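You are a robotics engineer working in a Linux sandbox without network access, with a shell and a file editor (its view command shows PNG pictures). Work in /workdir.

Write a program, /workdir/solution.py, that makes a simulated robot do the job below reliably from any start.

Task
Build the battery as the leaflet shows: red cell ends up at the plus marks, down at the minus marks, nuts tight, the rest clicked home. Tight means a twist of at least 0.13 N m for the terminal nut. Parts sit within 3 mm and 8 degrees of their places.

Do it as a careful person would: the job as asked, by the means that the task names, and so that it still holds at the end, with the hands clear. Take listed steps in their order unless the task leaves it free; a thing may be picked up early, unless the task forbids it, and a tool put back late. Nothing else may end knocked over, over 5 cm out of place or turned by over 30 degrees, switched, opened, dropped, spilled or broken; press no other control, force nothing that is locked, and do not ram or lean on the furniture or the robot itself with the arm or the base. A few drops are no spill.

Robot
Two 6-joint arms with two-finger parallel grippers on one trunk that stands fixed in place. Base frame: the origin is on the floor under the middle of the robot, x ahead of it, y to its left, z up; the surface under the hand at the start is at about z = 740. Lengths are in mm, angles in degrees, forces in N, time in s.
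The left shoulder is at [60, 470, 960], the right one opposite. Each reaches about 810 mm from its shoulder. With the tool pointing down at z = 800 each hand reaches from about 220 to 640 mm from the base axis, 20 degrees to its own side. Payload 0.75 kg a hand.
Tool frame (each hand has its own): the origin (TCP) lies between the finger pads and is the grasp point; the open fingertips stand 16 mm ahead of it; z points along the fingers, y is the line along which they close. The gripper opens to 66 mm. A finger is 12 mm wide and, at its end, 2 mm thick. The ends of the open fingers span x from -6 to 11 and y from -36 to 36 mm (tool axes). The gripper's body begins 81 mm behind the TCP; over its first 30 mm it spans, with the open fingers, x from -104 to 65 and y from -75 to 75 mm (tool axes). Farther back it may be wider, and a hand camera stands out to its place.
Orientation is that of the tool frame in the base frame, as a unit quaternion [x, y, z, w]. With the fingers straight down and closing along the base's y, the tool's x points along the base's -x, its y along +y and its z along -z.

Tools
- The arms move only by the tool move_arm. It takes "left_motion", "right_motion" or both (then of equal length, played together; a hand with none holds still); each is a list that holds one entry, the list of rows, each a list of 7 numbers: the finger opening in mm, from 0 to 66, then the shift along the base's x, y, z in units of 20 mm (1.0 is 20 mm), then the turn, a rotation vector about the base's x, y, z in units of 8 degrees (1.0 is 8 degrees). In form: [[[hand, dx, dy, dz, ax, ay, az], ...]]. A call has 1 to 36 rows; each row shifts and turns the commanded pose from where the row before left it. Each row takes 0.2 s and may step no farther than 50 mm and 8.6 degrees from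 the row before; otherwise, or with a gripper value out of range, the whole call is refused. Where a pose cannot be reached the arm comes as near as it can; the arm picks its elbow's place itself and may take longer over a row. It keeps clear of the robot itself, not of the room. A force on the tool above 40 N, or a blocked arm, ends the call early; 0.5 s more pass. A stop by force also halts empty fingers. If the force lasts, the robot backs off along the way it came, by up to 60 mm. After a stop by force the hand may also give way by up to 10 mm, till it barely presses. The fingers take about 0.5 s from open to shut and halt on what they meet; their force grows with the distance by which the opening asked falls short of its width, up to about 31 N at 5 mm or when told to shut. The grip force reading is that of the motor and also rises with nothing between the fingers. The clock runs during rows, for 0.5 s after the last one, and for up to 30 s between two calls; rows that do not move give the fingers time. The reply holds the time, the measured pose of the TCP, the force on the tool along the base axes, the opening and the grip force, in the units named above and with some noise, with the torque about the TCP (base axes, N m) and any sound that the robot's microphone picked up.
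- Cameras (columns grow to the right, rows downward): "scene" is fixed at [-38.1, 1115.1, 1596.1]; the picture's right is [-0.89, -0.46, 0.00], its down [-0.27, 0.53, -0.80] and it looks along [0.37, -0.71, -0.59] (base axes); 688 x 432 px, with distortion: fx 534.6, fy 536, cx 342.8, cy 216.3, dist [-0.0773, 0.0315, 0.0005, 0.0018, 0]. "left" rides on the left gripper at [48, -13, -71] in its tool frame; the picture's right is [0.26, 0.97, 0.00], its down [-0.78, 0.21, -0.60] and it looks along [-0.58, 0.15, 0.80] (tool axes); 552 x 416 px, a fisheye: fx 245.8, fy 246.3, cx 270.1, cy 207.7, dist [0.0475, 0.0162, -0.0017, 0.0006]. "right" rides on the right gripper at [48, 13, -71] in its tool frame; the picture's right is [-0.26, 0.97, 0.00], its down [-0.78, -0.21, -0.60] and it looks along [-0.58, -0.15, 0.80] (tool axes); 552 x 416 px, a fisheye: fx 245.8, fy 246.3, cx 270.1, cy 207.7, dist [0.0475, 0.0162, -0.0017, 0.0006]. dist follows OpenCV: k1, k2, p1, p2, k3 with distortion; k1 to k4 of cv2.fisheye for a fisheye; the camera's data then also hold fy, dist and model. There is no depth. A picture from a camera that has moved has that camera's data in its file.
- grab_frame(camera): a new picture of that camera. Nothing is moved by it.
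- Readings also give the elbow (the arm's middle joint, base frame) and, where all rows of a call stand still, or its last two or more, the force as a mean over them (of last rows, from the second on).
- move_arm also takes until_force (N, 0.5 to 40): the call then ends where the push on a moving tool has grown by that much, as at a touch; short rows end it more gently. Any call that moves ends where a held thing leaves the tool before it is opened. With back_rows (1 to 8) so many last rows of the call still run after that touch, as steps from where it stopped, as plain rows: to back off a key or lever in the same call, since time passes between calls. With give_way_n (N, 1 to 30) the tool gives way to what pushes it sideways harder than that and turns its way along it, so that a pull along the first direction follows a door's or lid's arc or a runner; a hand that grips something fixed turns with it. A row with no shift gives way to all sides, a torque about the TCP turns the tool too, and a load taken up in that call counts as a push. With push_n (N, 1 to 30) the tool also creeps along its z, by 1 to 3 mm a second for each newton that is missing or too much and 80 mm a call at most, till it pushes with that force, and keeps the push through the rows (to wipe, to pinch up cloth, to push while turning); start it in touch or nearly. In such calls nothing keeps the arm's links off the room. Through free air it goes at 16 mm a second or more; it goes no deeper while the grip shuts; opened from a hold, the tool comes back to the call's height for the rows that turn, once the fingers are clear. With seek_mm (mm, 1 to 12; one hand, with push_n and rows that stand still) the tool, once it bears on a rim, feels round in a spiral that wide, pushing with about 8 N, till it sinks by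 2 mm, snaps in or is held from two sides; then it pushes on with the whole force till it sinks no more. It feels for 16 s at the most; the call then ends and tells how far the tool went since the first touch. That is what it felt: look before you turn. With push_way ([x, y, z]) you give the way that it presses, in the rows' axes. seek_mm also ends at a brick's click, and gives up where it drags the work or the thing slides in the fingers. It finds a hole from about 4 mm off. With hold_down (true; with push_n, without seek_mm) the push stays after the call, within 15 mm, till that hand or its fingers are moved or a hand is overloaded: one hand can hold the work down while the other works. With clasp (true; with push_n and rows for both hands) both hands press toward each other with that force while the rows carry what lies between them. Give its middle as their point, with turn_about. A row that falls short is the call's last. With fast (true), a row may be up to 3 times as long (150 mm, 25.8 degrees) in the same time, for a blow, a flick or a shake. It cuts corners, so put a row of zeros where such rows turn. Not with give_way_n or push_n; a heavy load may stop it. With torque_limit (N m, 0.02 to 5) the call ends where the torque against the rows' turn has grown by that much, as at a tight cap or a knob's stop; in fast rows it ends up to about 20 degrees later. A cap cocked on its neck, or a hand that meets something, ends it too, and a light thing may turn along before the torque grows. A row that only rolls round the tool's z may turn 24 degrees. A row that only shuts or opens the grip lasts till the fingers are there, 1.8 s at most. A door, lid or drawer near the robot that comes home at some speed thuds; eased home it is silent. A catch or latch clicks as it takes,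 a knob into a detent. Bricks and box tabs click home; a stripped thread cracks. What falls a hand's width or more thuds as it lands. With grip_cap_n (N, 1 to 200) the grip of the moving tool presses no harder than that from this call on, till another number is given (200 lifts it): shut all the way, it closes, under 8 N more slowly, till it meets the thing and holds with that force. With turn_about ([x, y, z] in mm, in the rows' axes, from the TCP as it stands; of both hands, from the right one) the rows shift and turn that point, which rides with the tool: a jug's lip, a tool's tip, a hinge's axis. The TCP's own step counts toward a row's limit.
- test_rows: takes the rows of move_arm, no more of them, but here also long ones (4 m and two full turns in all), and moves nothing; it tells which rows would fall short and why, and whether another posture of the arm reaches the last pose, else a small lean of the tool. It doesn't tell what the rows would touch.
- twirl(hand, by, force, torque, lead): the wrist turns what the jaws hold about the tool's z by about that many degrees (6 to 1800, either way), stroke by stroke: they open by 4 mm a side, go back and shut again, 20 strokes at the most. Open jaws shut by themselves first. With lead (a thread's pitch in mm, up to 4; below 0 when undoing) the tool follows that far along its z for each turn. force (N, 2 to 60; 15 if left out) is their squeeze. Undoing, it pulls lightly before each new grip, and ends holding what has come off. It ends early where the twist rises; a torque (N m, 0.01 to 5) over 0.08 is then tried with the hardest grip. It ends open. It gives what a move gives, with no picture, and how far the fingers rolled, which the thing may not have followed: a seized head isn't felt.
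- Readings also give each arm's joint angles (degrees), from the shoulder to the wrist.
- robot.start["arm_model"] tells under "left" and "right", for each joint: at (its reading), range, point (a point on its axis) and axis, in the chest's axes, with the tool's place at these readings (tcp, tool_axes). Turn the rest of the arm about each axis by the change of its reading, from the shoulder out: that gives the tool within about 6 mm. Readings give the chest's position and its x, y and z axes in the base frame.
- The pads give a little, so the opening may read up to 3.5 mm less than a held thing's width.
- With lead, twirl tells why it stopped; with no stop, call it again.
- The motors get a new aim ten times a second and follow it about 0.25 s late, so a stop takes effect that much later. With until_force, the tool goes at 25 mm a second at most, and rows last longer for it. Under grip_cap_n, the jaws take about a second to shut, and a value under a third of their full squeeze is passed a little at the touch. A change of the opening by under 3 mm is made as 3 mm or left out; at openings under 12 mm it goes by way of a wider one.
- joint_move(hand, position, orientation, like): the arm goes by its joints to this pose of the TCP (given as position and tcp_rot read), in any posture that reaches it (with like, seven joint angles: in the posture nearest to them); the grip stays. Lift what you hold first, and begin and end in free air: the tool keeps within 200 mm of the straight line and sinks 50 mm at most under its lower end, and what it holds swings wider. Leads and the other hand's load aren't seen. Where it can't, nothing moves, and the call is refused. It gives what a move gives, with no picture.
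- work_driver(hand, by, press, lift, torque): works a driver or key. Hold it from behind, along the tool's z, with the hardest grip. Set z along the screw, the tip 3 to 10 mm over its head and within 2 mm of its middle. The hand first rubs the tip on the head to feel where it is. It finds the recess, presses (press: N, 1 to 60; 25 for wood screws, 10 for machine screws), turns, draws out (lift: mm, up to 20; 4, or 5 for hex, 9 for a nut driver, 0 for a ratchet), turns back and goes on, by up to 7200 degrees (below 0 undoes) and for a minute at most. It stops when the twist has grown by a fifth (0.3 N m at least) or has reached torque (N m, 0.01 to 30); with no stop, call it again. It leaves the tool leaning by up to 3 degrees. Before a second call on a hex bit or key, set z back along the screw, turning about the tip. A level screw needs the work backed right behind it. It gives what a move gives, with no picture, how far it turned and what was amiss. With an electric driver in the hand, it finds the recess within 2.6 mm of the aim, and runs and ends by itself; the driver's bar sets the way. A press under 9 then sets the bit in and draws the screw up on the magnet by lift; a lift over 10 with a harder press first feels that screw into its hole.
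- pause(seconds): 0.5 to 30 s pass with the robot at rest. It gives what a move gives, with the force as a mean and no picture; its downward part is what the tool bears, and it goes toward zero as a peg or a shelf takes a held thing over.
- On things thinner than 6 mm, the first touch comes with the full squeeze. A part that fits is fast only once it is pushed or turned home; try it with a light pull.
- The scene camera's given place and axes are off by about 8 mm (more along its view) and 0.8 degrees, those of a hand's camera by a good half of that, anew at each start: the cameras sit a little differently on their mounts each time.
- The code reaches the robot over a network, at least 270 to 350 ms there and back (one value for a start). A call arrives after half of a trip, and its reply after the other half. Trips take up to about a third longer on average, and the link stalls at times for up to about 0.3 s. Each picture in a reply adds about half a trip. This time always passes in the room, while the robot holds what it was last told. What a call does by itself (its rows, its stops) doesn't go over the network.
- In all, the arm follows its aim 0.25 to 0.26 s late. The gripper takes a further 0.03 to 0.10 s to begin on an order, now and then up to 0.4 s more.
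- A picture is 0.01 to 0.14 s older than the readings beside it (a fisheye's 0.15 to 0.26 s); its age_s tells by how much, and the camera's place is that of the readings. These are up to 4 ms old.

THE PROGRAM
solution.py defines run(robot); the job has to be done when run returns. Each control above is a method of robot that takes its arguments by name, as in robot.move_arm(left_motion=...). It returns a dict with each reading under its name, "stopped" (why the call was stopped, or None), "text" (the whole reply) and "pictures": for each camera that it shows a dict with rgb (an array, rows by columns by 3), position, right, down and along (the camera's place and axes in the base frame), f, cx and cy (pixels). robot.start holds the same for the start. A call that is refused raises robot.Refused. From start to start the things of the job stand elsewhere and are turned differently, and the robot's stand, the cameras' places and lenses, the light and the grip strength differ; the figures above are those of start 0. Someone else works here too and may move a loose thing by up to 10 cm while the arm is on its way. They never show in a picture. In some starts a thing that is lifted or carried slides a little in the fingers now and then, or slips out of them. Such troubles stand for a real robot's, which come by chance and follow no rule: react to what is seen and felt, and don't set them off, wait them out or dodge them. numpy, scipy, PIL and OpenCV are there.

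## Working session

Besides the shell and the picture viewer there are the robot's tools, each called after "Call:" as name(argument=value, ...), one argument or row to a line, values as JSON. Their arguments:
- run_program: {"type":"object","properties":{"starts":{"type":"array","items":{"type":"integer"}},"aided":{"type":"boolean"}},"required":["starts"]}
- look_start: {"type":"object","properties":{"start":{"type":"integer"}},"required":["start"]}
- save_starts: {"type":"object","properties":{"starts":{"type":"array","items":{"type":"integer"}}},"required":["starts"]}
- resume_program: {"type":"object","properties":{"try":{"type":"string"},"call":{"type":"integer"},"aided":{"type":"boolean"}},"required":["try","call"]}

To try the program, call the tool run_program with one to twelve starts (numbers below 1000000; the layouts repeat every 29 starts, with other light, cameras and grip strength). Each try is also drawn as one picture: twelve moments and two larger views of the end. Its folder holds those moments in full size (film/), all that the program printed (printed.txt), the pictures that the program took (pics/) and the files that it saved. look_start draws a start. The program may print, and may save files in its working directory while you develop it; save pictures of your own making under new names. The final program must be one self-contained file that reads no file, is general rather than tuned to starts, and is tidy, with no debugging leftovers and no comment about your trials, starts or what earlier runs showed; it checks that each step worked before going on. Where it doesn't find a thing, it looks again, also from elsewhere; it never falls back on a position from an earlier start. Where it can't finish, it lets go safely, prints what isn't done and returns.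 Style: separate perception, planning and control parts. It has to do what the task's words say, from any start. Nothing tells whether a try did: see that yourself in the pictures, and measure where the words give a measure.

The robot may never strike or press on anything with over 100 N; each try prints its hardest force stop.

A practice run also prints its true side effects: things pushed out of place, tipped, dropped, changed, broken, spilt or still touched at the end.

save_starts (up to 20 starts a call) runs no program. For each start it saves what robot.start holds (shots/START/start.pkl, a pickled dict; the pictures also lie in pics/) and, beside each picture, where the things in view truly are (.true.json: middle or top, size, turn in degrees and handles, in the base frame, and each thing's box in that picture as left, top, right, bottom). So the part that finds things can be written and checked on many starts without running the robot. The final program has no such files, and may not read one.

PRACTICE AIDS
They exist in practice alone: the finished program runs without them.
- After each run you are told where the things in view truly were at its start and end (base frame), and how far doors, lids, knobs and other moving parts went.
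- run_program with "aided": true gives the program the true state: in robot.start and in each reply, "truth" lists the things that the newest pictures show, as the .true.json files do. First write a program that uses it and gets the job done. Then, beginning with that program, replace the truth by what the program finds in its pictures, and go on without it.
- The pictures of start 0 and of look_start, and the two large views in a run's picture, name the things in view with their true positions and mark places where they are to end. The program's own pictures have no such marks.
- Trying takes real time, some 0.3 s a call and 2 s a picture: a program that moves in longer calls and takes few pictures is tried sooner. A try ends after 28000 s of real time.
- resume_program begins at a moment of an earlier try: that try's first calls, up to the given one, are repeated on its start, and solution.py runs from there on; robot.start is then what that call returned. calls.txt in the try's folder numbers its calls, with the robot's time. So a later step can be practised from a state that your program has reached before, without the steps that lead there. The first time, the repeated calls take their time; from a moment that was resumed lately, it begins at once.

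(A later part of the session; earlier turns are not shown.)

```bash
cd /workdir && cat src/70* src/75*
```

```text
# ======================================================================================
# CONTROL 2: going, looking, taking and putting down
# ======================================================================================

SURVEY = ((300, 470, 0), (300, 260, 0), (300, 40, 0), (520, 40, 25), (560, 250, 15), (560, 470, 10))
HOVER = 30.0
SEATED = 2.5


class Hands:
    """Both arms together with what is known of the scene."""

    def __init__(self, robot):
        self.rig, self.scene = Rig(robot), Scene()
        self.arms, self.failed = self.rig.arms, []
        self.housing_known, self.table_known = False, False

    def known_solids(self):
        return (self.scene.assembly_solids() if self.housing_known else []) + self.scene.laid_solids()

    def room(self, own=()):
        return Room(self.scene.table, self.known_solids(), own, self.failed)

    # ---- going

    def check_load(self, arm):
        if arm.load and arm.width < arm.load.width - 4:
            kind, arm.load, self.table_known = arm.load.kind, None, False
            raise Trouble(f"the {kind.name} slipped out of the {arm.side} hand")

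    def move(self, arm, path, free=True):
        done = arm.follow(path, free)
        self.check_load(arm)
        if not done:
            raise Trouble(f"the {arm.side} hand was stopped")

    def rise(self, arm):
        """Goes straight up to the safe height, gently at first."""
        top = raised(arm.side, arm.tool, arm.outline)
        height = top[2, 3] - arm.tool[2, 3]
        if height > 4:
            path = arm.line_to(shifted(arm.tool, min(height, 35) * EZ), 12)
            self.move(arm, path if height < 35 else path[:-2] + straight_path(arm.side, path[-3], top, 30))
        if arm.adrift:
            arm.sync()

    def travel(self, arm, target, opening=None, alone=True):
        if alone:
            self.park(self.arms[OTHER[arm.side]])
        self.rise(arm)
        if opening is not None:
            arm.opening = opening
        self.move(arm, plan_route(arm.side, arm.joints, target, arm.outline))

    def park(self, arm):
        if not arm.parked:
            self.travel(arm, pose([330, 400 * SIGN[arm.side], 975], DOWN), alone=False)
            arm.parked = True

    # ---- looking

    def look(self, arm):
        """A picture that is also kept for the map of the table."""
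        view = arm.look()
        self.scene.table.glances.append(Glance(view, self.known_solids() + arm.load_solids()))
        return view

    def look_at(self, arm, target, before=(), distance=185.0):
        stance = plan_view(arm.side, arm.mount, arm.joints, target, arm.outline, before, distance)
        if stance.cost == math.inf:
            raise Trouble("a place is beyond the camera's reach")
        self.travel(arm, stance.tool, None if arm.load else OPEN)
        return self.look(arm)

    def nearest_arm(self, point):
        return min(self.arms.values(), key=lambda arm: norm(point - SHOULDER[arm.side]) + 25 * arm.parked)

    def survey(self, arm, twist=0):
        """Looks all over this arm's side of the table."""
        for x, y, lean in SURVEY:
            at = np.array([x, y * SIGN[arm.side], 985.0])
            roll = wrap(twist + (150 * SIGN[arm.side] if x > 400 else 0), 330)
            rot = turn(EZ * heading(at - SHOULDER[arm.side])) @ turn(-EY * lean) @ DOWN @ turn(EZ * roll)
            self.travel(arm, pose(at, rot), None if arm.load else OPEN)
            self.look(arm)

    def learn_from(self, arm, fit):
        """Takes in a sighting of the housing; returns the housing's pose as this arm sees it now."""
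        calibration, seen = self.scene.calibration, inverse(arm.tool) @ fit.pose
        off = offset_of(fit.pose, calibration.housing)
        if norm(off[:2]) > 2.5 + 2.5 * math.sqrt(calibration.doubt(arm.side)[0]):
            calibration.loosen(30)
        calibration.update(arm.side, arm.motors, seen, fit.covariance)
        trace("housing", arm.side, "%.2f" % fit.support, fit.found, off, "H", calibration.state[12:], "off", calibration.offsets(arm.side))
        for each in self.arms.values():
            each.offsets = calibration.offsets(each.side)
        for view in (glance.view for glance in self.scene.table.glances):
            view.eye = forward(view.side, view.motors + calibration.offsets(view.side)) @ self.arms[view.side].mount
        return arm.tool @ seen

    def see_housing(self, arm, view, others=()):
        """The housing's pose in a view, searched for ever more widely; None if it does not show."""
        for reach, swing in ((0, 0), (30, 8), (110, 32)):
            fit = self.scene.fit_housing(view, reach, swing, arm.load_solids() + list(others))
            if fit.good(0.5, 50):
                return self.learn_from(arm, fit)
            trace("no housing", reach, fit.support, fit.found)
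        return None

    def calibrate(self, arm, count):
        """Looks at the housing from several sides; tells how often it showed."""
        eyes, seen = [], 0
        for _ in range(count):
            try:
                view = self.look_at(arm, carry(self.scene.housing, DECK * EZ), eyes, 200)
            except Trouble:
                break
            eyes.append(view.eye)
            seen += self.see_housing(arm, view) is not None
        return seen

    def locate(self, kind, spot):
        """A part near a spot, fitted in two close views; None if there is none."""
        arm = self.nearest_arm(spot)
        view = self.look_at(arm, np.array([*spot[:2], TABLE + kind.middle[2]]))
        blobs = [at for mark in kind.marks for _, at, _ in self.scene.table.glances[-1].spots(mark)]
        near = sorted((at for at in blobs if norm((at - spot)[:2]) < 20 + 0.6 * kind.radius), key=lambda at: norm(at - spot))
        fit = max((find_part(view, kind, at) for at in near[:2] or [spot]), key=merit)
        trace_fit("look", kind, fit, view)
        if not fit.good(0.45):
            return None
        view = self.look_at(arm, carry(fit.pose, kind.middle), [view.eye])
        fit = max(refit(view, kind, fit), find_part(view, kind, carry(fit.pose, kind.middle), 6), key=lambda f: f.good())
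        trace_fit("again", kind, fit, view)
        return fit if fit.good() else None

    def feel_load(self, arm, view):
        """Measures how the part lies in the hand."""
        fit = fit_in_hand(view, arm.tool, arm.load)
        trace_fit("held", arm.load.kind, fit, view, arm, offset_of(fit.pose, arm.load.pose))
        if fit.good(0.45):
            arm.load = arm.load._replace(pose=fit.pose)
        return fit.good(0.45)

    # ---- taking and putting down

    def close_on(self, arm, kind, frame, hold):
        """Shuts the fingers on a part, which they then centre and square between them."""
        width = arm.grip(0)
        trace("grip", width, hold.width, offset_of(arm.tool, frame @ hold.tool))
        if not hold.width - 4 < width < hold.width + 3:
            arm.grip(hold.width + 12)
            raise Trouble(f"the fingers missed the {kind.name}")
        off = offset_of(frame @ hold.tool, arm.tool) * [1, 0, 1, 0, 1, 0]
        arm.load = Load(kind, nudge(off) @ inverse(hold.tool), width)

    def descend(self, arm, target, within=3.5):
        """Goes down to a pose among things; tells whether nothing held the hand up."""
        for beyond in (0, 2):
            self.move(arm, arm.line_to(shifted(target, -beyond * EZ), 10), False)
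            if arm.tool[2, 3] < target[2, 3] + 2:
                break
        return arm.tool[2, 3] < target[2, 3] + within

    def take(self, kind, fit, stance):
        """Takes a part from the table and lifts it."""
        arm, frame = self.arms[stance.side], levelled(kind, fit)
        twin = min(kind.twins, key=lambda twin: norm(gap(frame @ twin @ stance.hold.tool, stance.tool)[1]))
        grasp = inverse(frame) @ stance.tool
        self.failed.append(stance.tool)
        self.travel(arm, shifted(stance.tool, HOVER * EZ), stance.opening)
        view = self.look(arm)
        fit = refit(view, kind, fit)
        trace_fit("hover", kind, fit, view)
        if not fit.good(0.5) or norm(carry(fit.pose, kind.middle) - carry(frame, kind.middle)) > 9:
            self.table_known = False
            raise Trouble(f"the {kind.name} is no longer where it was")
        frame = levelled(kind, fit)
        target = frame @ grasp
        target[2, 3] += max(TABLE + 0.5 - carry(target, hand_points(round(stance.opening)))[:, 2].min(), 0)
        arm.settle(shifted(target, 18 * EZ), 1.2)
        if not self.descend(arm, target):
            raise Trouble(f"something is in the way at the {kind.name}")
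        self.close_on(arm, kind, frame, stance.hold._replace(tool=twin @ stance.hold.tool))
        self.failed.pop()
        self.forget(kind, frame)
        self.rise(arm)
        self.feel_load(arm, self.look(arm))

    def forget(self, kind, frame, blobs=True):
        """A part leaves this place."""
        if blobs:
            self.scene.table.forget(kind, carry(frame, kind.middle), 4)
        self.scene.laid = [(other, at) for other, at in self.scene.laid if norm(gap(at, frame)[0]) > 15]

    def pull(self, kind, frame, room):
        """Slides a far part nearer with the fingertips; returns about where it is then."""
        pull = plan_pull(kind, frame, room)
        trace("pull", pull.cost, pull.side, pull.tool, pull[-1])
        if pull.cost == math.inf:
            raise Trouble(f"the {kind.name} is out of reach")
        arm = self.arms[pull.side]
        self.failed.append(pull.tool)
        self.travel(arm, shifted(pull.tool, HOVER * EZ), 0)
        arm.settle(shifted(pull.tool, 10 * EZ), 1.5)
        in_hole = self.descend(arm, shifted(pull.tool, -4 * EZ), 1.0)
        force = (0 if in_hole else -4) * EZ
        arm.follow([arm.joints] * 2, False, 1, force)
        trace("pressed", in_hole, gap(pull.tool, arm.tool)[0], arm.force)
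        arm.follow(arm.line_to(shifted(arm.tool, pull.way), 5), False, 0, force)
        trace("pulled", gap(pull.tool, arm.tool)[0], arm.force)
        self.rise(arm)
        self.forget(kind, frame)
        return shifted(frame, pull.way)

    def let_go(self, arm, opening):
        arm.grip(opening)
        arm.load = None

    def put_down(self, arm, tool):
        """Sets the load on the table, at this pose of the tool."""
        load = arm.load
        self.travel(arm, shifted(tool, 20 * EZ))
        frame = tool @ load.pose
        if self.feel_load(arm, arm.look()):
            tool = frame @ inverse(arm.load.pose)
        if not self.descend(arm, shifted(tool, -1.0 * EZ)):
            raise Trouble(f"something lies under the {load.kind.name}")
        frame = arm.tool @ arm.load.pose
        arm.bear(0, rows=1)
        self.let_go(arm, load.width + 11)
        self.rise(arm)
        return frame

    def pass_over(self, giver, passing):
        """The other hand takes the load over in the air."""
        taker, kind, hold = self.arms[OTHER[giver.side]], giver.load.kind, passing.hold
        self.travel(giver, passing.frame @ inverse(giver.load.pose))
        self.feel_load(giver, giver.look())
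        frame = giver.tool @ giver.load.pose
        self.travel(taker, frame @ hold.tool @ pose(-70 * EZ), hold.width + 14, alone=False)
        try:
            self.take_over(taker, giver, kind, frame, hold)
            self.let_go(giver, giver.load.width + 14)
        finally:
            empty = giver if taker.load else taker
            self.move(empty, empty.line_to(empty.tool @ pose(-70 * EZ), 20))
            self.park(empty)
        self.check_load(taker)
        self.feel_load(taker, taker.look())

    def take_over(self, taker, giver, kind, frame, hold):
        for back in (40, 22):
            taker.settle(frame @ hold.tool @ pose(-back * EZ), 1.0, way=taker.tool[:3, 2])
            self.check_load(giver)
            view = taker.look()
            view.blinds += placed(finger_solids(giver.width) + HAND_BODY, giver.tool)
            axes = taker.tool[:3, :3].T
            start = scan(view, kind.shape, [frame], grid(1.5, 8 * axes[0], 8 * axes[1]))[1]
            fit = fit_pose([(view, kind.shape)], start, [2.5, 2.5, 2.5, 1.2, 1.2, 1.2], frame)
            trace_fit("offered", kind, fit, view, None, offset_of(fit.pose, frame))
            frame = fit.pose if fit.good(0.4) else frame
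        taker.settle(frame @ hold.tool @ pose(-18 * EZ), 1.0, way=taker.tool[:3, 2])
        self.move(taker, taker.line_to(frame @ hold.tool, 10), False)
        self.close_on(taker, kind, frame, hold)

    # ---- parts in the housing

    def inspect(self, arm, seat):
        """How high above its seat a part stands, by up to three views; None if it is not there."""
        frame, eyes, heights = self.scene.housing @ seat.pose, [], []
        for _ in range(3):
            near = norm(gap(arm.tool, frame)[0]) < 170 and not eyes
            view = self.look(arm) if near else self.look_at(arm, carry(frame, seat.kind.middle), eyes, 165)
            eyes.append(view.eye)
            housing = self.see_housing(arm, view, placed(seat.kind.solids, frame))
            if housing is not None:
                fit = self.scene.fit_in_seat(view, seat, housing)
                trace_fit("seated", seat.kind, fit, view, None, offset_of(fit.pose, housing @ seat.pose))
                if fit.good(0.4, 8):
                    heights.append(gap(housing @ seat.pose, fit.pose)[0][2])
                    if abs(heights[-1]) < SEATED - 0.7:
                        break
        return min(heights, key=abs, default=None)

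    def press(self, seat, height, forces):
        """Presses on the top of a part in its seat, ever harder until it clicks; returns the arm that did."""
        corners = carry(seat.pose, seat.kind.corners)
        top = np.array([*seat.pose[:2, 3] + [0, 5.2 * (seat.kind is DISC)], corners[:, 2].max() + height])
        stance = plan_touch(carry(self.scene.housing, top + 4 * EZ), self.room())
        if stance.cost == math.inf:
            raise Trouble(f"the {seat.name} is out of reach")
        arm, clicks = self.arms[stance.side], self.rig.clicks
        self.travel(arm, shifted(stance.tool, HOVER * EZ), OPEN)
        housing = self.see_housing(arm, arm.look(), placed(seat.kind.solids, self.scene.housing @ seat.pose))
        target = tips_at(carry(self.scene.housing if housing is None else housing, top), stance.tool[:3, :3])
        arm.grip(0)
        arm.settle(shifted(target, 5 * EZ), 0.7)
        self.descend(arm, shifted(target, (-2 - 6 * (seat.kind is SPACER)) * EZ))
        for force in forces:
            if self.rig.clicks == clicks and not arm.adrift:
                arm.bear(force, rows=3)
                trace("press", force, carry(arm.tool, TIP) - carry(target, TIP), arm.force)
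        arm.bear(0, rows=2)
        self.rise(arm)
        arm.grip(OPEN)
        return arm


# ======================================================================================
# CONTROL 3: fitting a held part into its seat
# ======================================================================================

SEARCH = np.array([(0, 0), (0, 0), (1.2, 0), (-1.2, 0), (0, 1.2), (0, -1.2), (0, 0)])
PUSHES = (9, 15, 20, 25, 30)


class Fitting:
    """Brings the load of one arm into a seat."""

    def __init__(self, hands, seat, stance):
        self.hands, self.scene, self.seat, self.stance = hands, hands.scene, seat, stance
        self.arm, self.housing = hands.arms[stance.side], hands.scene.housing
        self.goal = inverse(self.housing) @ shifted(stance.tool @ self.arm.load.pose, -seat.release * EZ)
        low = seat.kind.corners[np.argmin(seat.kind.corners @ self.goal[2, :3])]
        self.foot = np.array([0, 0, low[2]])

    def tool_at(self, height, aside=(0, 0)):
        """The tool's pose with the part so high above its seat."""
        return self.housing @ pose([*aside, height]) @ self.goal @ inverse(self.arm.load.pose)

    def foot_in_hand(self):
        return carry(self.arm.load.pose, self.foot)

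    def place(self):
        """Where the part's foot is now, from its seat, along the housing's axes."""
        foot = carry(inverse(self.housing) @ self.arm.tool @ self.arm.load.pose, self.foot)
        return foot - carry(self.goal, self.foot)

    def best_sight(self):
        """A pose near the seat, at the safe height, from which the load hides little of the housing."""
        arm, options = self.arm, []
        above = raised(arm.side, self.tool_at(self.seat.travel + 20), arm.outline)
        view = copy.copy(self.scene.table.glances[-1].view)
        for shift in grid(60, 60 * EX, 60 * EY):
            tool = within_reach(arm.side, shifted(above, shift))
            view.eye = tool @ arm.mount
            view.blinds = placed(finger_solids(arm.width) + placed(arm.load.kind.solids, arm.load.pose), tool)
            count = len(visible_edges(view, self.scene.assembly_shape, self.housing))
            options.append(Stance(0.5 * norm(shift) - min(count, 200), arm.side, None, tool, None))
        return cheapest(options).tool

    def approach(self):
        self.hands.travel(self.arm, self.best_sight())
        view = self.hands.look(self.arm)
        self.hands.feel_load(self.arm, view)
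        housing = self.hands.see_housing(self.arm, view)
        if housing is None or norm(gap(housing, self.housing)[0]) > 12:
            raise Trouble("the housing is no longer where it was")
        self.housing = housing
        self.hands.travel(self.arm, self.tool_at(self.seat.travel + 8))

    def measure(self):
        """Finds the part and the housing in one picture."""
        view = self.arm.look()
        self.hands.feel_load(self.arm, view)
        fit = fit_pose([(view, self.scene.assembly_shape)], self.housing, [1.5, 1.5, 1, 0.4, 0.4, 0.6],
                       others=self.arm.load_solids())
        trace_fit("aim", HOUSING, fit, view, None, offset_of(fit.pose, self.housing))
        if fit.good(0.45, 25):
            self.housing = fit.pose
        trace("place", self.place())

    def aim(self, aside=(0, 0)):
        """Lines the part up just above its seat's mouth."""
        arm = self.arm
        for _ in range(3):
            self.measure()
            target = self.tool_at(self.seat.travel + 3, aside)
            if norm(self.place()[:2] - aside) < 0.6 and norm(gap(target, arm.tool)[1]) < 1:
                break
            arm.settle(target, 0.5, self.foot_in_hand())
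            self.hands.check_load(arm)

    def lower(self, aside=(0, 0)):
        """Lowers the part stage by stage until it is at its depth or stalls; returns its height then."""
        arm, stalls = self.arm, 0
        while stalls < 3 and self.place()[2] > self.seat.release + 1.5:
            height = self.place()[2]
            goal = max(height - (3 if stalls else 7), self.seat.release - 1.5)
            arm.follow(arm.line_to(self.tool_at(goal, aside), 5), False, 0, -3.5 * stalls * EZ, self.foot_in_hand())
            self.hands.check_load(arm)
            trace("lower", goal, self.place(), "F", arm.force)
            stalls = stalls + 1 if self.place()[2] > height - 1.5 else 0
        self.scene.calibration.loosen(1.5)
        return self.place()[2]



    def insert(self):
        """Gets the part into its seat's mouth and down as far as it goes freely, feeling round if it catches."""
        for aside in SEARCH:
            self.aim(aside)
            if self.lower(aside) < self.seat.travel - 4:
                return
            self.measure()
            if self.seat.kind is NUT and norm(self.place()[:2]) < 1.0:
                return
            self.hands.move(self.arm, self.arm.line_to(self.tool_at(self.seat.travel + 5, aside), 5))
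        raise Trouble(f"the {self.seat.name} does not go into its seat")

    def push(self):
        """Pushes the part in ever harder, until it clicks or slides in the fingers."""
        arm, clicks = self.arm, self.hands.rig.clicks
        for force in PUSHES:
            arm.bear(force, self.foot_in_hand(), 3)
            trace("push", force, self.place(), arm.force)
            if self.hands.rig.clicks > clicks or self.place()[2] < -3.5 or arm.adrift:
                break

    def let_go(self):
        self.arm.bear(0, self.foot_in_hand(), 2)
        self.hands.let_go(self.arm, self.arm.load.width + 8)
```

```bash
cd /workdir && cat src/77* src/80*
```

```text
# ======================================================================================
# CONTROL 4: screwing a nut down
# ======================================================================================

NUT_START, NUT_LEAD, STROKE, MOST_STROKES = 5.0, 0.8, 140.0, 16
NUT_OPENING = 38.0
TIGHT_READING = 0.3  # N m, of which about 0.1 are the wrist's own friction


class Screwing:
    """Turns the nut that a hand has set on its stud, stroke by stroke, until it is tight."""

    def __init__(self, hands, seat, arm, housing):
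        self.hands, self.scene, self.seat, self.arm, self.housing = hands, hands.scene, seat, arm, housing
        self.point = np.array([*arm.load.pose[:2, 3], TIP[2]]) if arm.load else TIP
        self.upright = turn_onto(self.arm.tool[:3, 2], -EZ) @ self.arm.tool[:3, :3] @ turn(-EZ * self.arm.joints[5])
        self.turned = 0.0

    def tool_at(self, roll):
        rot = self.upright @ turn(EZ * roll)
        return pose(carry(self.housing, [*self.seat.pose[:2, 3], STUD_TOP]) - rot @ self.point, rot)

    def pressed_at(self, roll):
        """Joint angles with the hand rolled on, a hair lower than it is."""
        tool = self.tool_at(roll)
        tool[2, 3] = self.arm.tool[2, 3] - 0.5
        return joints_for(self.arm.side, tool, self.arm.joints)

    def path_to(self, roll):
        q, path = self.arm.joints, []
        for between in np.linspace(q[5], roll, int(abs(roll - q[5]) / 8.3) + 2)[1:]:
            q = joints_for(self.arm.side, self.tool_at(between), q)
            path.append(q)
        return path

    def stroke(self, push):
        """Turns the nut; tells whether it began to resist."""
        before = self.arm.joints[5]
        free = self.arm.follow(self.path_to(STROKE), False, 0, -push * EZ, self.point, torque_limit=0.12)
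        self.turned += self.arm.joints[5] - before
        return not free

    def tighten(self, push):
        """Turns on by small steps, pressing the housing onto the table; returns the highest twist read."""
        arm, twists = self.arm, [0.0]
        arm.bear(push, self.point, 2)
        while max(twists) < TIGHT_READING and len(twists) < 14 and sum(twist > 0.2 for twist in twists) < 6:
            arm.follow([self.pressed_at(arm.joints[5] + 5)], False, 3, -push * EZ, self.point)
            twists.append(arm.moment[2] if arm.width > 15 else 0.0)
            trace("twist", arm.joints[5], arm.width, 100 * arm.moment[2], arm.force, carry(arm.tool, self.point)[2] - TABLE)
        arm.bear(0, self.point, 2)
        return max(twists)

    def regrip(self):
        """Opens, turns back, finds the nut and the housing again and shuts."""
        arm = self.arm
        self.hands.let_go(arm, NUT_OPENING)
        if arm.adrift:
            arm.sync()
        self.point = np.array([2.5, 0, TIP[2]])
        self.hands.move(arm, self.path_to(-STROKE))
        view = arm.look()
        nut = shifted(self.seat.pose, max(NUT_START - self.turned / 360 * NUT_LEAD, 0) * EZ)
        shape = functools.partial(self.scene.assembly_shape, also=[(NUT, nut)])
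        stud = carry(self.housing, self.seat.pose[:3, 3])
        for swings in ([0], range(-45, 6, 3)):
            frames = [turned_about(self.housing, turn(EZ * swing), stud) for swing in swings]
            start = scan(view, shape, frames, grid(2, 6 * EX, 6 * EY))[1]
            fit = fit_pose([(view, shape)], start, [3, 3, 1, 0.4, 0.4, 2], reaches=(6, 3, 2))
            trace_fit("regrip", HOUSING, fit, view, None, offset_of(fit.pose, self.housing))
            if fit.good(0.5, 25):
                self.housing = fit.pose
                break
        arm.settle(self.tool_at(-STROKE), 1.0, self.point, 0 * EZ)
        if not 15 < arm.grip(0) < 22:
            raise Trouble("the nut is not on its stud")

    def screw(self):
        push = 9
        if not self.arm.load:
            self.regrip()
        for _ in range(MOST_STROKES):
            resists = self.stroke(4 if self.arm.load else 0)
            trace("stroke", resists, self.turned, carry(self.arm.tool, self.point) - carry(self.tool_at(0), self.point), self.arm.force, 100 * self.arm.moment[2])
            self.regrip()
            if resists:
                if self.tighten(push) > (TIGHT_READING if push < 12 else TIGHT_READING - 0.05):
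                    return
                push = 14
                self.regrip()
        raise Trouble("the nut does not get tight")

    def run(self):
        try:
            self.screw()
        finally:
            self.hands.let_go(self.arm, NUT_OPENING)
            self.scene.calibration.put_housing(self.housing, 4)


# ======================================================================================
# CONTROL 5: the job, step by step
# ======================================================================================

MOVE_COST = 2.0
MOST_TRIES = 7


class Job:
    def __init__(self, robot):
        self.hands = Hands(robot)
        self.scene, self.arms = self.hands.scene, self.hands.arms
        self.surveys = 0
        self.set_in, self.fastened = False, False

    def build(self):
        self.insist(self.get_ready)
        self.insist(self.place_housing)
        checkpoint("placed")
        for seat in SEATS:
            self.set_in, self.fastened = False, False
            self.insist(self.complete, seat)
            self.scene.fitted.append(seat)
            checkpoint(seat.name)

    def insist(self, step, *arguments):
        """Tries a step until it works, each time with the hands up and a true picture of the table."""
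        for _ in range(MOST_TRIES):
            try:
                for arm in self.arms.values():
                    self.hands.check_load(arm)
                    self.hands.rise(arm)
                if self.surveys and not self.hands.table_known:
                    self.survey()
                return step(*arguments)
            except (Trouble, ValueError) as trouble:
                print(f"Once more: {trouble}.")
                trace_trouble(trouble)
        raise Trouble("a step failed again and again")

    def stand_back(self):
        """Puts down what the hands hold and takes them clear."""
        for arm in sorted(self.arms.values(), key=lambda arm: arm.parked):
            for last_try in (False, False, True):
                with contextlib.suppress(Trouble, ValueError):
                    self.hands.rise(arm)
                    if arm.load and not last_try:
                        self.set_aside(arm)
                    self.hands.park(arm)

    # ---- finding things

    def get_ready(self):
        for arm in (self.arms["right"], self.arms["left"]):
            self.hands.park(arm)
            if not any(arm.find_camera() for _ in range(3)):
                print(f"The {arm.side} fingers do not show clearly; the camera's given place is used.")
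        self.survey()
        self.calibrate(3)
        checkpoint("ready")

    def survey(self):
        """Maps the table anew, each time from other angles, and makes sure of the housing."""
        hands, twist = self.hands, (0, 70, -70)[self.surveys % 3]
        self.surveys += 1
        self.scene.table, self.scene.laid = Table(), []
        for arm in self.arms.values():
            hands.survey(arm, twist)
        if not hands.housing_known or not hands.calibrate(hands.nearest_arm(self.scene.housing[:3, 3]), 2):
            self.find_housing()
        hands.table_known = True

    def calibrate(self, count):
        for arm in sorted(self.arms.values(), key=lambda arm: arm.parked):
            self.hands.calibrate(arm, count)

    def find_housing(self):
        hands = self.hands
        for _, spot in self.scene.table.candidates(HOUSING)[:4]:
            arm = hands.nearest_arm(spot)
            view = hands.look_at(arm, spot, distance=220)
            fit = find_part(view, HOUSING, spot, 45)
            trace_fit("look", HOUSING, fit, view)
            if fit.good(0.5, 60):
                self.scene.calibration.put_housing(fit.pose)
                hands.learn_from(arm, fit)
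                hands.housing_known = True
                return
        raise Trouble("the housing was not found")

    def spots_of(self, kind):
        """The places where parts of a kind seem to lie loose, with their votes."""
        housing = footprint(self.scene.housing, 5)
        return [(votes, at) for votes, at in self.scene.table.candidates(kind) if housing.distance(at[None])[0] > 0]

    def loose_parts(self):
        """The likeliest places of the parts that are still to be fitted."""
        parts = []
        for kind in LOOSE_KINDS:
            wanted = sum(seat.kind is kind for seat in SEATS if seat not in self.scene.fitted)
            parts += [(kind, at) for votes, at in self.spots_of(kind)[:wanted + 1] if votes > 1.5]
        return parts

    # ---- step 1: the housing goes where both arms can work on it

    def place_housing(self):
        hands, scene = self.hands, self.scene
        for arm in self.arms.values():
            if arm.load and arm.load.kind is HOUSING:
                scene.calibration.put_housing(self.set_aside(arm), 5)
                scene.laid.pop()
            elif arm.load:
                self.set_aside(arm)
        hands.housing_known = True
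        loose = self.loose_parts()
        sides = {kind: "left" if at[1] > 0 else "right" for kind, at in reversed(loose) if kind is not CELL}
        room = Room(scene.table, scene.laid_solids(), scene.assembly_solids())
        plan = FloorPlan(room, [(at, kind.radius + 22) for kind, at in loose if kind is not BOARD])
        sites = building_sites(plan, loose, sides)
        trace("here", reach_cost(scene.housing, sides), "sites", len(sites), [(round(c, 1), f[:2, 3], round(heading(f[:3, 0])), [k.name for k, _ in w]) for c, f, w in sites[:3]])
        if sites and sites[0][0] + MOVE_COST < reach_cost(scene.housing, sides):
            _, site, in_way = sites[0]
            for kind, at in in_way:
                self.clear_away(kind, at, site)
            self.move_housing(site)

    def move_housing(self, site):
        hands, scene = self.hands, self.scene
        room = Room(scene.table, scene.laid_solids(), scene.assembly_solids(), hands.failed)
        stance = plan_pick(HOUSING, scene.housing, room, lambda side, hold: best_stance(side, hold, [site], room, (11,)).cost)
        trace("stance", stance.cost, stance.side, stance.tool)
        if stance.cost == math.inf:
            scene.calibration.put_housing(hands.pull(HOUSING, scene.housing, room))
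            hands.table_known = False
            raise Trouble("the housing had to be pulled nearer")
        arm, hands.housing_known = self.arms[stance.side], False
        hands.take(HOUSING, Fit(scene.housing, VIEW_SPREAD, 1, 1), stance)
        scene.calibration.put_housing(hands.put_down(arm, site @ inverse(arm.load.pose)), 5)
        hands.housing_known = True
        self.calibrate(2)

    def clear_away(self, kind, spot, site):
        arm = self.pick(kind, spot, lambda side, hold: put_down_cost(kind, hold))
        if arm:
            self.set_aside(arm, avoid=[footprint(site, 30)])

    # ---- getting a part into the right hand

    def pick(self, kind, spot, onward):
        """Takes the part that lies at a spot; returns the arm that has it, or None."""
        hands = self.hands
        for _ in range(4):
            fit = hands.locate(kind, spot)
            if fit is None:
                self.scene.table.forget(kind, spot, 0)
                return None
            frame = levelled(kind, fit)
            hands.forget(kind, frame, blobs=False)
            room = hands.room(placed(kind.solids, frame))
            stance = plan_pick(kind, frame, room, onward)
            trace("pick", stance.cost, stance.side, stance.opening, stance.tool[:3, 2] if stance.side else "")
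            if stance.cost < math.inf:
                hands.take(kind, fit, stance)
                return self.arms[stance.side]
            if not kind.is_long:
                return None
            spot = carry(hands.pull(kind, frame, room), kind.middle)
        return None

    def set_aside(self, arm, next_holds=(), avoid=()):
        """Puts the load on a free spot."""
        kind, room = arm.load.kind, self.hands.room()
        plan = FloorPlan(room, avoid=[footprint(self.scene.housing, 25), *avoid])
        stance = plan_put_down(arm.side, kind, arm.hold, room, plan, next_holds)
        trace("aside", stance.cost, stance.tool)
        if stance.cost == math.inf:
            raise Trouble(f"there is no room to put the {kind.name} down")
        self.scene.laid.append((kind, self.hands.put_down(arm, stance.tool)))
        return self.scene.laid[-1][1]

    def fetch(self, kind, ways):
        spots = [carry(frame, kind.middle) for other, frame in reversed(self.scene.laid) if other is kind]
        for spot in spots + [at for _, at in self.spots_of(kind)[:6]]:
            arm = self.pick(kind, spot, ways.cost)
            if arm:
                return arm
        self.hands.table_known = False
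        raise Trouble(f"no {kind.name} was found")

    def bring(self, seat):
        """Gets a part into a hand that can fit it; returns that hand's stance at the seat."""
        for _ in range(5):
            ways = Ways(seat, self.scene.housing, self.hands.room())
            arm = next((arm for arm in self.arms.values() if arm.load), None) or self.fetch(seat.kind, ways)
            direct = ways.direct(arm.side, arm.hold)
            if direct.cost < PASS_COST:
                return direct
            passing = ways.passing(arm.side, arm.hold)
            aside = PUT_DOWN_COST + put_down_cost(seat.kind, arm.hold)
            trace("ways", direct.cost, passing.cost, aside)
            if direct.cost < min(passing.cost, aside):
                return direct
            if passing.cost < aside:
                self.hands.pass_over(arm, passing)
            else:
                self.set_aside(arm, ways.next_holds(arm.side))
        raise Trouble(f"the {seat.name} cannot be brought to its seat")

    # ---- the other steps: a part goes into its seat

    def complete(self, seat):
        """Fits a part, or goes on where the last try ended, and checks that it sits right."""
        arm = self.fit(seat) if not self.set_in else self.hands.nearest_arm(carry(self.scene.housing, seat.pose[:3, 3]))
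        height = self.hands.inspect(arm, seat)
        if height is None and not self.fastened:
            self.set_in, self.hands.table_known = False, False
            raise Trouble(f"the {seat.name} is not in its seat")
        if seat.kind is NUT and not self.fastened:
            self.screw_again(seat)
        elif not self.fastened and (seat.clicks or height > SEATED):
            self.press(seat, height)

    def fit(self, seat):
        """Brings a part, sets it in and, while it is still in the hand, fastens it."""
        fitting, rig = Fitting(self.hands, seat, self.bring(seat)), self.hands.rig
        fitting.approach()
        clicks = rig.clicks
        fitting.insert()
        self.set_in = True
        if seat.kind is NUT:
            Screwing(self.hands, seat, fitting.arm, fitting.housing).run()
            self.fastened = True
        else:
            try:
                if seat.clicks and rig.clicks == clicks:
                    fitting.push()
            finally:
                self.fastened = seat.clicks and rig.clicks > clicks
                fitting.let_go()
        self.hands.rise(fitting.arm)
        return fitting.arm

    def screw_again(self, seat):
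        hands = self.hands
        stance = cheapest(ends[0] for ends in Ways(seat, self.scene.housing, hands.room()).ends.values())
        if stance.cost == math.inf:
            raise Trouble("the nut is out of reach")
        arm = self.arms[stance.side]
        hands.travel(arm, shifted(stance.tool, HOVER * EZ), NUT_OPENING)
        housing = hands.see_housing(arm, arm.look())
        Screwing(hands, seat, arm, self.scene.housing if housing is None else housing).run()
        self.fastened = True
        hands.rise(arm)

    def press(self, seat, height):
        """Presses a part home with the shut fingertips."""
        clicks = self.hands.rig.clicks
        arm = self.hands.press(seat, height, PUSHES[1:] + (35,) if seat.clicks else PUSHES[:1])
        self.fastened = self.hands.rig.clicks > clicks
        if not self.fastened:
            height = self.hands.inspect(arm, seat)
            if height is None or height > (1.0 if seat.clicks else SEATED):
                raise Trouble(f"the {seat.name} does not go home")


def run(robot):
    job = Job(robot)
    try:
        job.build()
    except Trouble as trouble:
        print(f"Giving up: {trouble}.")
    job.stand_back()
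    left = [seat.name for seat in SEATS if seat not in job.scene.fitted]
    print("Not done: " + ", ".join(left) + "." if left else "The battery is built.")
```

Call:
run_program(
  starts=[25,17,26,28],
  aided=true,
)

```text
start 25: the program ran to its end; ended at 1579 s after 811 calls; force stops 0; side effects: none; picture: runs/034_start25/film.png
truly, at the start (base frame, mm): battery housing middle [383.0, 101.0, 786.0], turned 170.0 degrees; battery cell middle [476.0, 463.0, 775.0], turned -38.0 degrees; battery cell middle [366.0, 320.0, 775.0], turned -148.0 degrees; battery cell middle [444.0, 300.0, 779.0], turned -90.0 degrees; battery cell middle [602.0, 119.0, 775.0], turned 85.0 degrees; battery cell middle [496.0, 400.0, 779.0], turned -90.0 degrees; battery cell middle [496.0, 350.0, 779.0], turned -90.0 degrees; battery cell middle [496.0, 300.0, 779.0], turned -90.0 degrees; battery cell middle [572.0, 75.0, 775.0], turned 132.0 degrees; cell spacer middle [592.0, 414.0, 746.0], turned 31.0 degrees; copper contact disc middle [498.0, -9.0, 746.0], turned -165.0 degrees; copper contact disc middle [421.0, -377.0, 746.0], turned 65.0 degrees; terminal nut middle [398.0, -69.0, 747.0], turned -89.0 degrees; terminal nut middle [423.0, -129.0, 761.0], turned 166.0 degrees; battery cover middle [329.0, -69.0, 755.0], turned -71.0 degrees; balance board middle [500.0, -257.0, 762.0], turned -90.0 degrees
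truly, at the end (base frame, mm): battery housing middle [289.0, -31.0, 786.0], turned -70.0 degrees; battery cell middle [270.0, -16.0, 779.0], turned -93.0 degrees; battery cell middle [301.0, -30.0, 818.0], turned 110.0 degrees; battery cell middle [284.0, 20.0, 779.0], turned -174.0 degrees; battery cell middle [275.0, 43.0, 779.0], turned 13.0 degrees; battery cell middle [294.0, -8.0, 779.0], turned 170.0 degrees; battery cell middle [261.0, 11.0, 779.0], turned 156.0 degrees; battery cell middle [279.0, -40.0, 779.0], turned 156.0 degrees; battery cell middle [252.0, 35.0, 779.0], turned -13.0 degrees; cell spacer middle [592.0, 414.0, 746.0], turned 31.0 degrees; copper contact disc middle [498.0, -9.0, 746.0], turned -165.0 degrees; copper contact disc middle [421.0, -377.0, 746.0], turned 65.0 degrees; terminal nut middle [398.0, -69.0, 747.0], turned -89.0 degrees; terminal nut middle [423.0, -129.0, 761.0], turned 166.0 degrees; battery cover middle [509.0, -465.0, 755.0], turned -179.0 degrees; balance board middle [500.0, -257.0, 762.0], turned -90.0 degrees

start 17: the program ran to its end; ended at 1607 s after 821 calls; force stops 0; side effects: none; picture: runs/034_start17/film.png
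truly, at the start (base frame, mm): battery housing middle [526.0, -2.0, 786.0], turned -107.0 degrees; battery cell middle [444.0, 350.0, 779.0], turned -90.0 degrees; battery cell middle [318.0, 200.0, 775.0], turned 44.0 degrees; battery cell middle [444.0, 250.0, 779.0], turned -90.0 degrees; battery cell middle [443.0, 112.0, 775.0], turned 92.0 degrees; battery cell middle [621.0, 355.0, 775.0], turned -48.0 degrees; battery cell middle [496.0, 300.0, 779.0], turned -90.0 degrees; battery cell middle [496.0, 250.0, 779.0], turned -90.0 degrees; battery cell middle [427.0, 67.0, 775.0], turned -92.0 degrees; cell spacer middle [301.0, 134.0, 746.0], turned 3.0 degrees; copper contact disc middle [332.0, 2.0, 746.0], turned 26.0 degrees; copper contact disc middle [365.0, -322.0, 746.0], turned 109.0 degrees; terminal nut middle [467.0, -169.0, 761.0], turned -75.0 degrees; terminal nut middle [521.0, -235.0, 761.0], turned -18.0 degrees; battery cover middle [325.0, -155.0, 755.0], turned -166.0 degrees; balance board middle [561.0, -285.0, 762.0], turned -75.0 degrees
truly, at the end (base frame, mm): battery housing middle [276.0, -18.0, 786.0], turned -80.0 degrees; battery cell middle [255.0, 28.0, 779.0], turned 157.0 degrees; battery cell middle [280.0, 33.0, 779.0], turned 159.0 degrees; battery cell middle [250.0, 53.0, 779.0], turned 73.0 degrees; battery cell middle [195.0, -3.0, 751.0], turned -14.0 degrees; battery cell middle [276.0, 58.0, 779.0], turned 175.0 degrees; cell spacer middle [301.0, 134.0, 746.0], turned 3.0 degrees; copper contact disc middle [332.0, 2.0, 746.0], turned 26.0 degrees; copper contact disc middle [365.0, -322.0, 746.0], turned 109.0 degrees; terminal nut middle [467.0, -169.0, 761.0], turned -75.0 degrees; terminal nut middle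 [521.0, -235.0, 761.0], turned -18.0 degrees; battery cover middle [483.0, -468.0, 755.0], turned 179.0 degrees; balance board middle [561.0, -285.0, 762.0], turned -75.0 degrees; blade fuse middle [650.0, -171.0, 744.0], turned -153.0 degrees; socket cap middle [560.0, -374.0, 748.0], turned -76.0 degrees; cell holder middle [468.0, 276.0, 749.0], turned -90.0 degrees

start 26: the program ran to its end; ended at 2088 s after 995 calls; force stops 0; side effects: none; picture: runs/034_start26/film.png
truly, at the start (base frame, mm): battery housing middle [430.0, 28.0, 786.0], turned -2.0 degrees; battery cell middle [270.0, 448.0, 775.0], turned -119.0 degrees; battery cell middle [270.0, 315.0, 775.0], turned 50.0 degrees; battery cell middle [333.0, 409.0, 775.0], turned -4.0 degrees; battery cell middle [371.0, 308.0, 775.0], turned 4.0 degrees; battery cell middle [590.0, 466.0, 775.0], turned -53.0 degrees; battery cell middle [496.0, 400.0, 779.0], turned -90.0 degrees; battery cell middle [496.0, 350.0, 779.0], turned -90.0 degrees; battery cell middle [495.0, 227.0, 775.0], turned -170.0 degrees; cell spacer middle [312.0, 182.0, 746.0], turned 43.0 degrees; copper contact disc middle [281.0, -57.0, 746.0], turned -176.0 degrees; copper contact disc middle [378.0, -134.0, 746.0], turned 135.0 degrees; terminal nut middle [476.0, -91.0, 761.0], turned -32.0 degrees; terminal nut middle [425.0, -120.0, 747.0], turned -51.0 degrees; battery cover middle [590.0, 51.0, 755.0], turned -69.0 degrees; balance board middle [498.0, -220.0, 762.0], turned -113.0 degrees
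truly, at the end (base frame, mm): battery housing middle [328.0, 2.0, 786.0], turned -37.0 degrees; battery cell middle [261.0, 38.0, 779.0], turned 58.0 degrees; battery cell middle [304.0, 5.0, 779.0], turned -9.0 degrees; battery cell middle [281.0, 22.0, 779.0], turned 115.0 degrees; battery cell middle [324.0, -10.0, 779.0], turned -167.0 degrees; battery cell middle [339.0, 10.0, 779.0], turned -48.0 degrees; cell spacer middle [300.0, 23.0, 810.0], turned 143.0 degrees; battery cover middle [300.0, 23.0, 827.0], turned -37.0 degrees; balance board middle [374.0, -33.0, 787.0], turned -38.0 degrees; blade fuse middle [358.0, -20.0, 789.0], turned -38.0 degrees; socket cap middle [391.0, -46.0, 792.0], turned -37.0 degrees; cell holder middle [469.0, 375.0, 749.0], turned -90.0 degrees; spacer rest middle [590.0, 355.0, 746.0], turned -90.0 degrees; fittings holder middle [499.0, -148.0, 750.0], turned -114.0 degrees

start 28: the program ran to its end; ended at 1506 s after 736 calls; force stops 0; side effects: none; picture: runs/034_start28/film.png
truly, at the start (base frame, mm): battery housing middle [418.0, 76.0, 786.0], turned -164.0 degrees; battery cell middle [417.0, 387.0, 775.0], turned 30.0 degrees; battery cell middle [444.0, 300.0, 779.0], turned -90.0 degrees; battery cell middle [351.0, 174.0, 775.0], turned -25.0 degrees; battery cell middle [444.0, 200.0, 779.0], turned -90.0 degrees; battery cell middle [496.0, 350.0, 779.0], turned -90.0 degrees; battery cell middle [496.0, 300.0, 779.0], turned -90.0 degrees; battery cell middle [496.0, 250.0, 779.0], turned -90.0 degrees; battery cell middle [557.0, 145.0, 775.0], turned -153.0 degrees; cell spacer middle [601.0, 446.0, 746.0], turned 17.0 degrees; copper contact disc middle [662.0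, -404.0, 746.0], turned 38.0 degrees; copper contact disc middle [723.0, -280.0, 746.0], turned 112.0 degrees; terminal nut middle [362.0, -147.0, 747.0], turned 63.0 degrees; terminal nut middle [515.0, -157.0, 761.0], turned -159.0 degrees; battery cover middle [252.0, -160.0, 755.0], turned 99.0 degrees; balance board middle [507.0, -298.0, 762.0], turned -110.0 degrees
truly, at the end (base frame, mm): battery housing middle [294.0, -20.0, 786.0], turned -59.0 degrees; battery cell middle [286.0, -31.0, 779.0], turned 62.0 degrees; battery cell middle [268.0, 51.0, 779.0], turned -180.0 degrees; battery cell middle [280.0, 29.0, 779.0], turned 118.0 degrees; battery cell middle [246.0, 38.0, 779.0], turned -105.0 degrees; battery cell middle [212.0, -60.0, 751.0], turned 2.0 degrees; battery cell middle [295.0, 4.0, 779.0], turned -180.0 degrees; battery cell middle [272.0, -8.0, 779.0], turned -105.0 degrees; battery cell middle [258.0, 16.0, 779.0], turned -115.0 degrees; cell spacer middle [601.0, 446.0, 746.0], turned 17.0 degrees; copper contact disc middle [662.0, -404.0, 746.0], turned 38.0 degrees; copper contact disc middle [723.0, -280.0, 746.0], turned 112.0 degrees; terminal nut middle [362.0, -147.0, 747.0], turned 63.0 degrees; battery cover middle [252.0, -160.0, 755.0], turned 99.0 degrees; balance board middle [507.0, -298.0, 762.0], turned -110.0 degrees; blade fuse middle [417.0, -57.0, 744.0], turned 26.0 degrees
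```

```bash
cd /workdir && for s in 25 17 26 28; do echo "=== $s"; grep -h "^!!\|^\*\*\|^==\|RESULT\|^calls" runs/034_start$s/log.txt | cut -c1-200; done
```

```text
=== 25
== checkpoint 57 ready t=124 real 81
** #67 moved battery cover [328. -70. 868.] -71.0 1
** #69 moved battery cover [ 508. -464.  775.] -180.0 0
** #85 moved battery housing [383. 102. 897.] 171.0 1
** #88 moved battery housing [291. -33. 807.] -70.0 0
== checkpoint 103 placed t=236 real 165
== checkpoint 134 plus cell t=295 real 204
== checkpoint 194 plus cell t=386 real 277
== checkpoint 228 plus cell t=447 real 326
== checkpoint 265 plus cell t=513 real 373
** #277 moved battery cell [370.   3. 972.] 76.0 90
== checkpoint 316 minus cell t=612 real 437
== checkpoint 368 minus cell t=718 real 509
== checkpoint 421 minus cell t=823 real 576
!! #562 Trouble the minus cell is not in its seat | complete:217
!! #600 Trouble no cell was found | complete:213 fit:225 bring:194 fetch:188
!! #642 Trouble no cell was found | complete:213 fit:225 bring:194 fetch:188
!! #684 Trouble no cell was found | complete:213 fit:225 bring:194 fetch:188
!! #725 Trouble no cell was found | complete:213 fit:225 bring:194 fetch:188
!! #767 Trouble no cell was found | complete:213 fit:225 bring:194 fetch:188
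!! #810 Trouble no cell was found | complete:213 fit:225 bring:194 fetch:188
!! giving up a step failed again and again
RESULT 7 clicks 0 cpu 38
calls 811 t 1578.8 real 1113
=== 17
== checkpoint 56 ready t=110 real 76
** #67 moved battery cover [ 325. -156.  869.] -166.0 1
** #69 moved battery cover [ 484. -471.  777.] 179.0 1
** #81 moved battery housing [526.  -2. 894.] -107.0 0
** #84 moved battery housing [273. -24. 811.] -80.0 0
== checkpoint 99 placed t=210 real 153
** #112 moved battery cell [185.  46. 893.] 71.0 1
== checkpoint 136 plus cell t=269 real 197
** #149 moved battery cell [213.  51. 892.] 172.0 1
== checkpoint 166 plus cell t=320 real 234
== checkpoint 207 plus cell t=391 real 293
== checkpoint 246 plus cell t=457 real 347
** #259 moved battery cell [373.   4. 973.] 2.0 90
== checkpoint 324 minus cell t=588 real 446
== checkpoint 395 minus cell t=713 real 536
!! #459 Trouble the minus cell is not in its seat | complete:217
== checkpoint 544 minus cell t=1005 real 756
!! #558 Trouble no cell was found | complete:213 fit:225 bring:194 fetch:188
!! #606 Trouble no cell was found | complete:213 fit:225 bring:194 fetch:188
!! #648 Trouble no cell was found | complete:213 fit:225 bring:194 fetch:188
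!! #691 Trouble no cell was found | complete:213 fit:225 bring:194 fetch:188
!! #736 Trouble no cell was found | complete:213 fit:225 bring:194 fetch:188
!! #778 Trouble no cell was found | complete:213 fit:225 bring:194 fetch:188
!! #820 Trouble no cell was found | complete:213 fit:225 bring:194 fetch:188
!! giving up a step failed again and again
RESULT 7 clicks 0 cpu 40
calls 821 t 1607.0 real 1155
=== 26
== checkpoint 57 ready t=120 real 79
** #66 moved battery housing [428.  31. 894.] -2.0 2
** #69 moved battery housing [332.   0. 811.] -29.0 1
== checkpoint 83 placed t=189 real 131
== checkpoint 110 plus cell t=244 real 172
== checkpoint 137 plus cell t=295 real 206
== checkpoint 174 plus cell t=361 real 251
== checkpoint 210 plus cell t=425 real 307
== checkpoint 266 minus cell t=534 real 389
== checkpoint 325 minus cell t=648 real 466
== checkpoint 381 minus cell t=754 real 538
== checkpoint 434 minus cell t=858 real 614
** #446 moved cell spacer [311. 183. 859.] 43.0 1
** #448 moved cell spacer [240. -44. 869.] 151.0 2
== checkpoint 476 spacer t=940 real 692
== checkpoint 505 disc t=997 real 732
** #516 moved copper contact disc [ 380. -135.  858.] 135.0 1
== checkpoint 529 disc t=1041 real 770
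** #539 moved terminal nut [ 425. -118.  859.] -50.0 180
== checkpoint 697 nut t=1433 real 1210
== checkpoint 804 nut t=1714 real 1501
** #816 moved battery cover [589.  51. 866.] -69.0 0
== checkpoint 840 cover t=1790 real 1560
!! #871 Trouble something is in the way at the fuse | complete:213 fit:225 bring:194 fetch:184 pick:163 take:183
== checkpoint 916 fuse t=1937 real 1665
** #927 moved balance board [ 497. -220.  876.] -113.0 0
== checkpoint 958 board t=2017 real 1723
== checkpoint 994 cap t=2083 real 1786
RESULT 17 clicks 4 cpu 47
calls 995 t 2088.2 real 1788
=== 28
== checkpoint 57 ready t=117 real 79
** #64 moved battery housing [416.  78. 895.] -164.0 1
** #67 moved battery housing [297. -21. 807.] -60.0 1
== checkpoint 81 placed t=183 real 126
== checkpoint 111 plus cell t=240 real 167
== checkpoint 143 plus cell t=295 real 204
== checkpoint 178 plus cell t=351 real 243
== checkpoint 215 plus cell t=412 real 295
!! #246 Trouble the cell slipped out of the right hand | complete:213 fit:226 approach:52 travel:53 move:33 check_load:29
** #247 moved battery cell [212. -60. 751.] 2.0 90
== checkpoint 324 minus cell t=642 real 456
== checkpoint 394 minus cell t=766 real 544
== checkpoint 449 minus cell t=868 real 621
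!! #465 Trouble no cell was found | complete:213 fit:225 bring:194 fetch:188
!! #509 Trouble no cell was found | complete:213 fit:225 bring:194 fetch:188
!! #553 Trouble no cell was found | complete:213 fit:225 bring:194 fetch:188
!! #601 Trouble no cell was found | complete:213 fit:225 bring:194 fetch:188
!! #645 Trouble no cell was found | complete:213 fit:225 bring:194 fetch:188
!! #689 Trouble no cell was found | complete:213 fit:225 bring:194 fetch:188
!! #735 Trouble no cell was found | complete:213 fit:225 bring:194 fetch:188
!! giving up a step failed again and again
RESULT 7 clicks 0 cpu 37
calls 736 t 1505.4 real 1043
```

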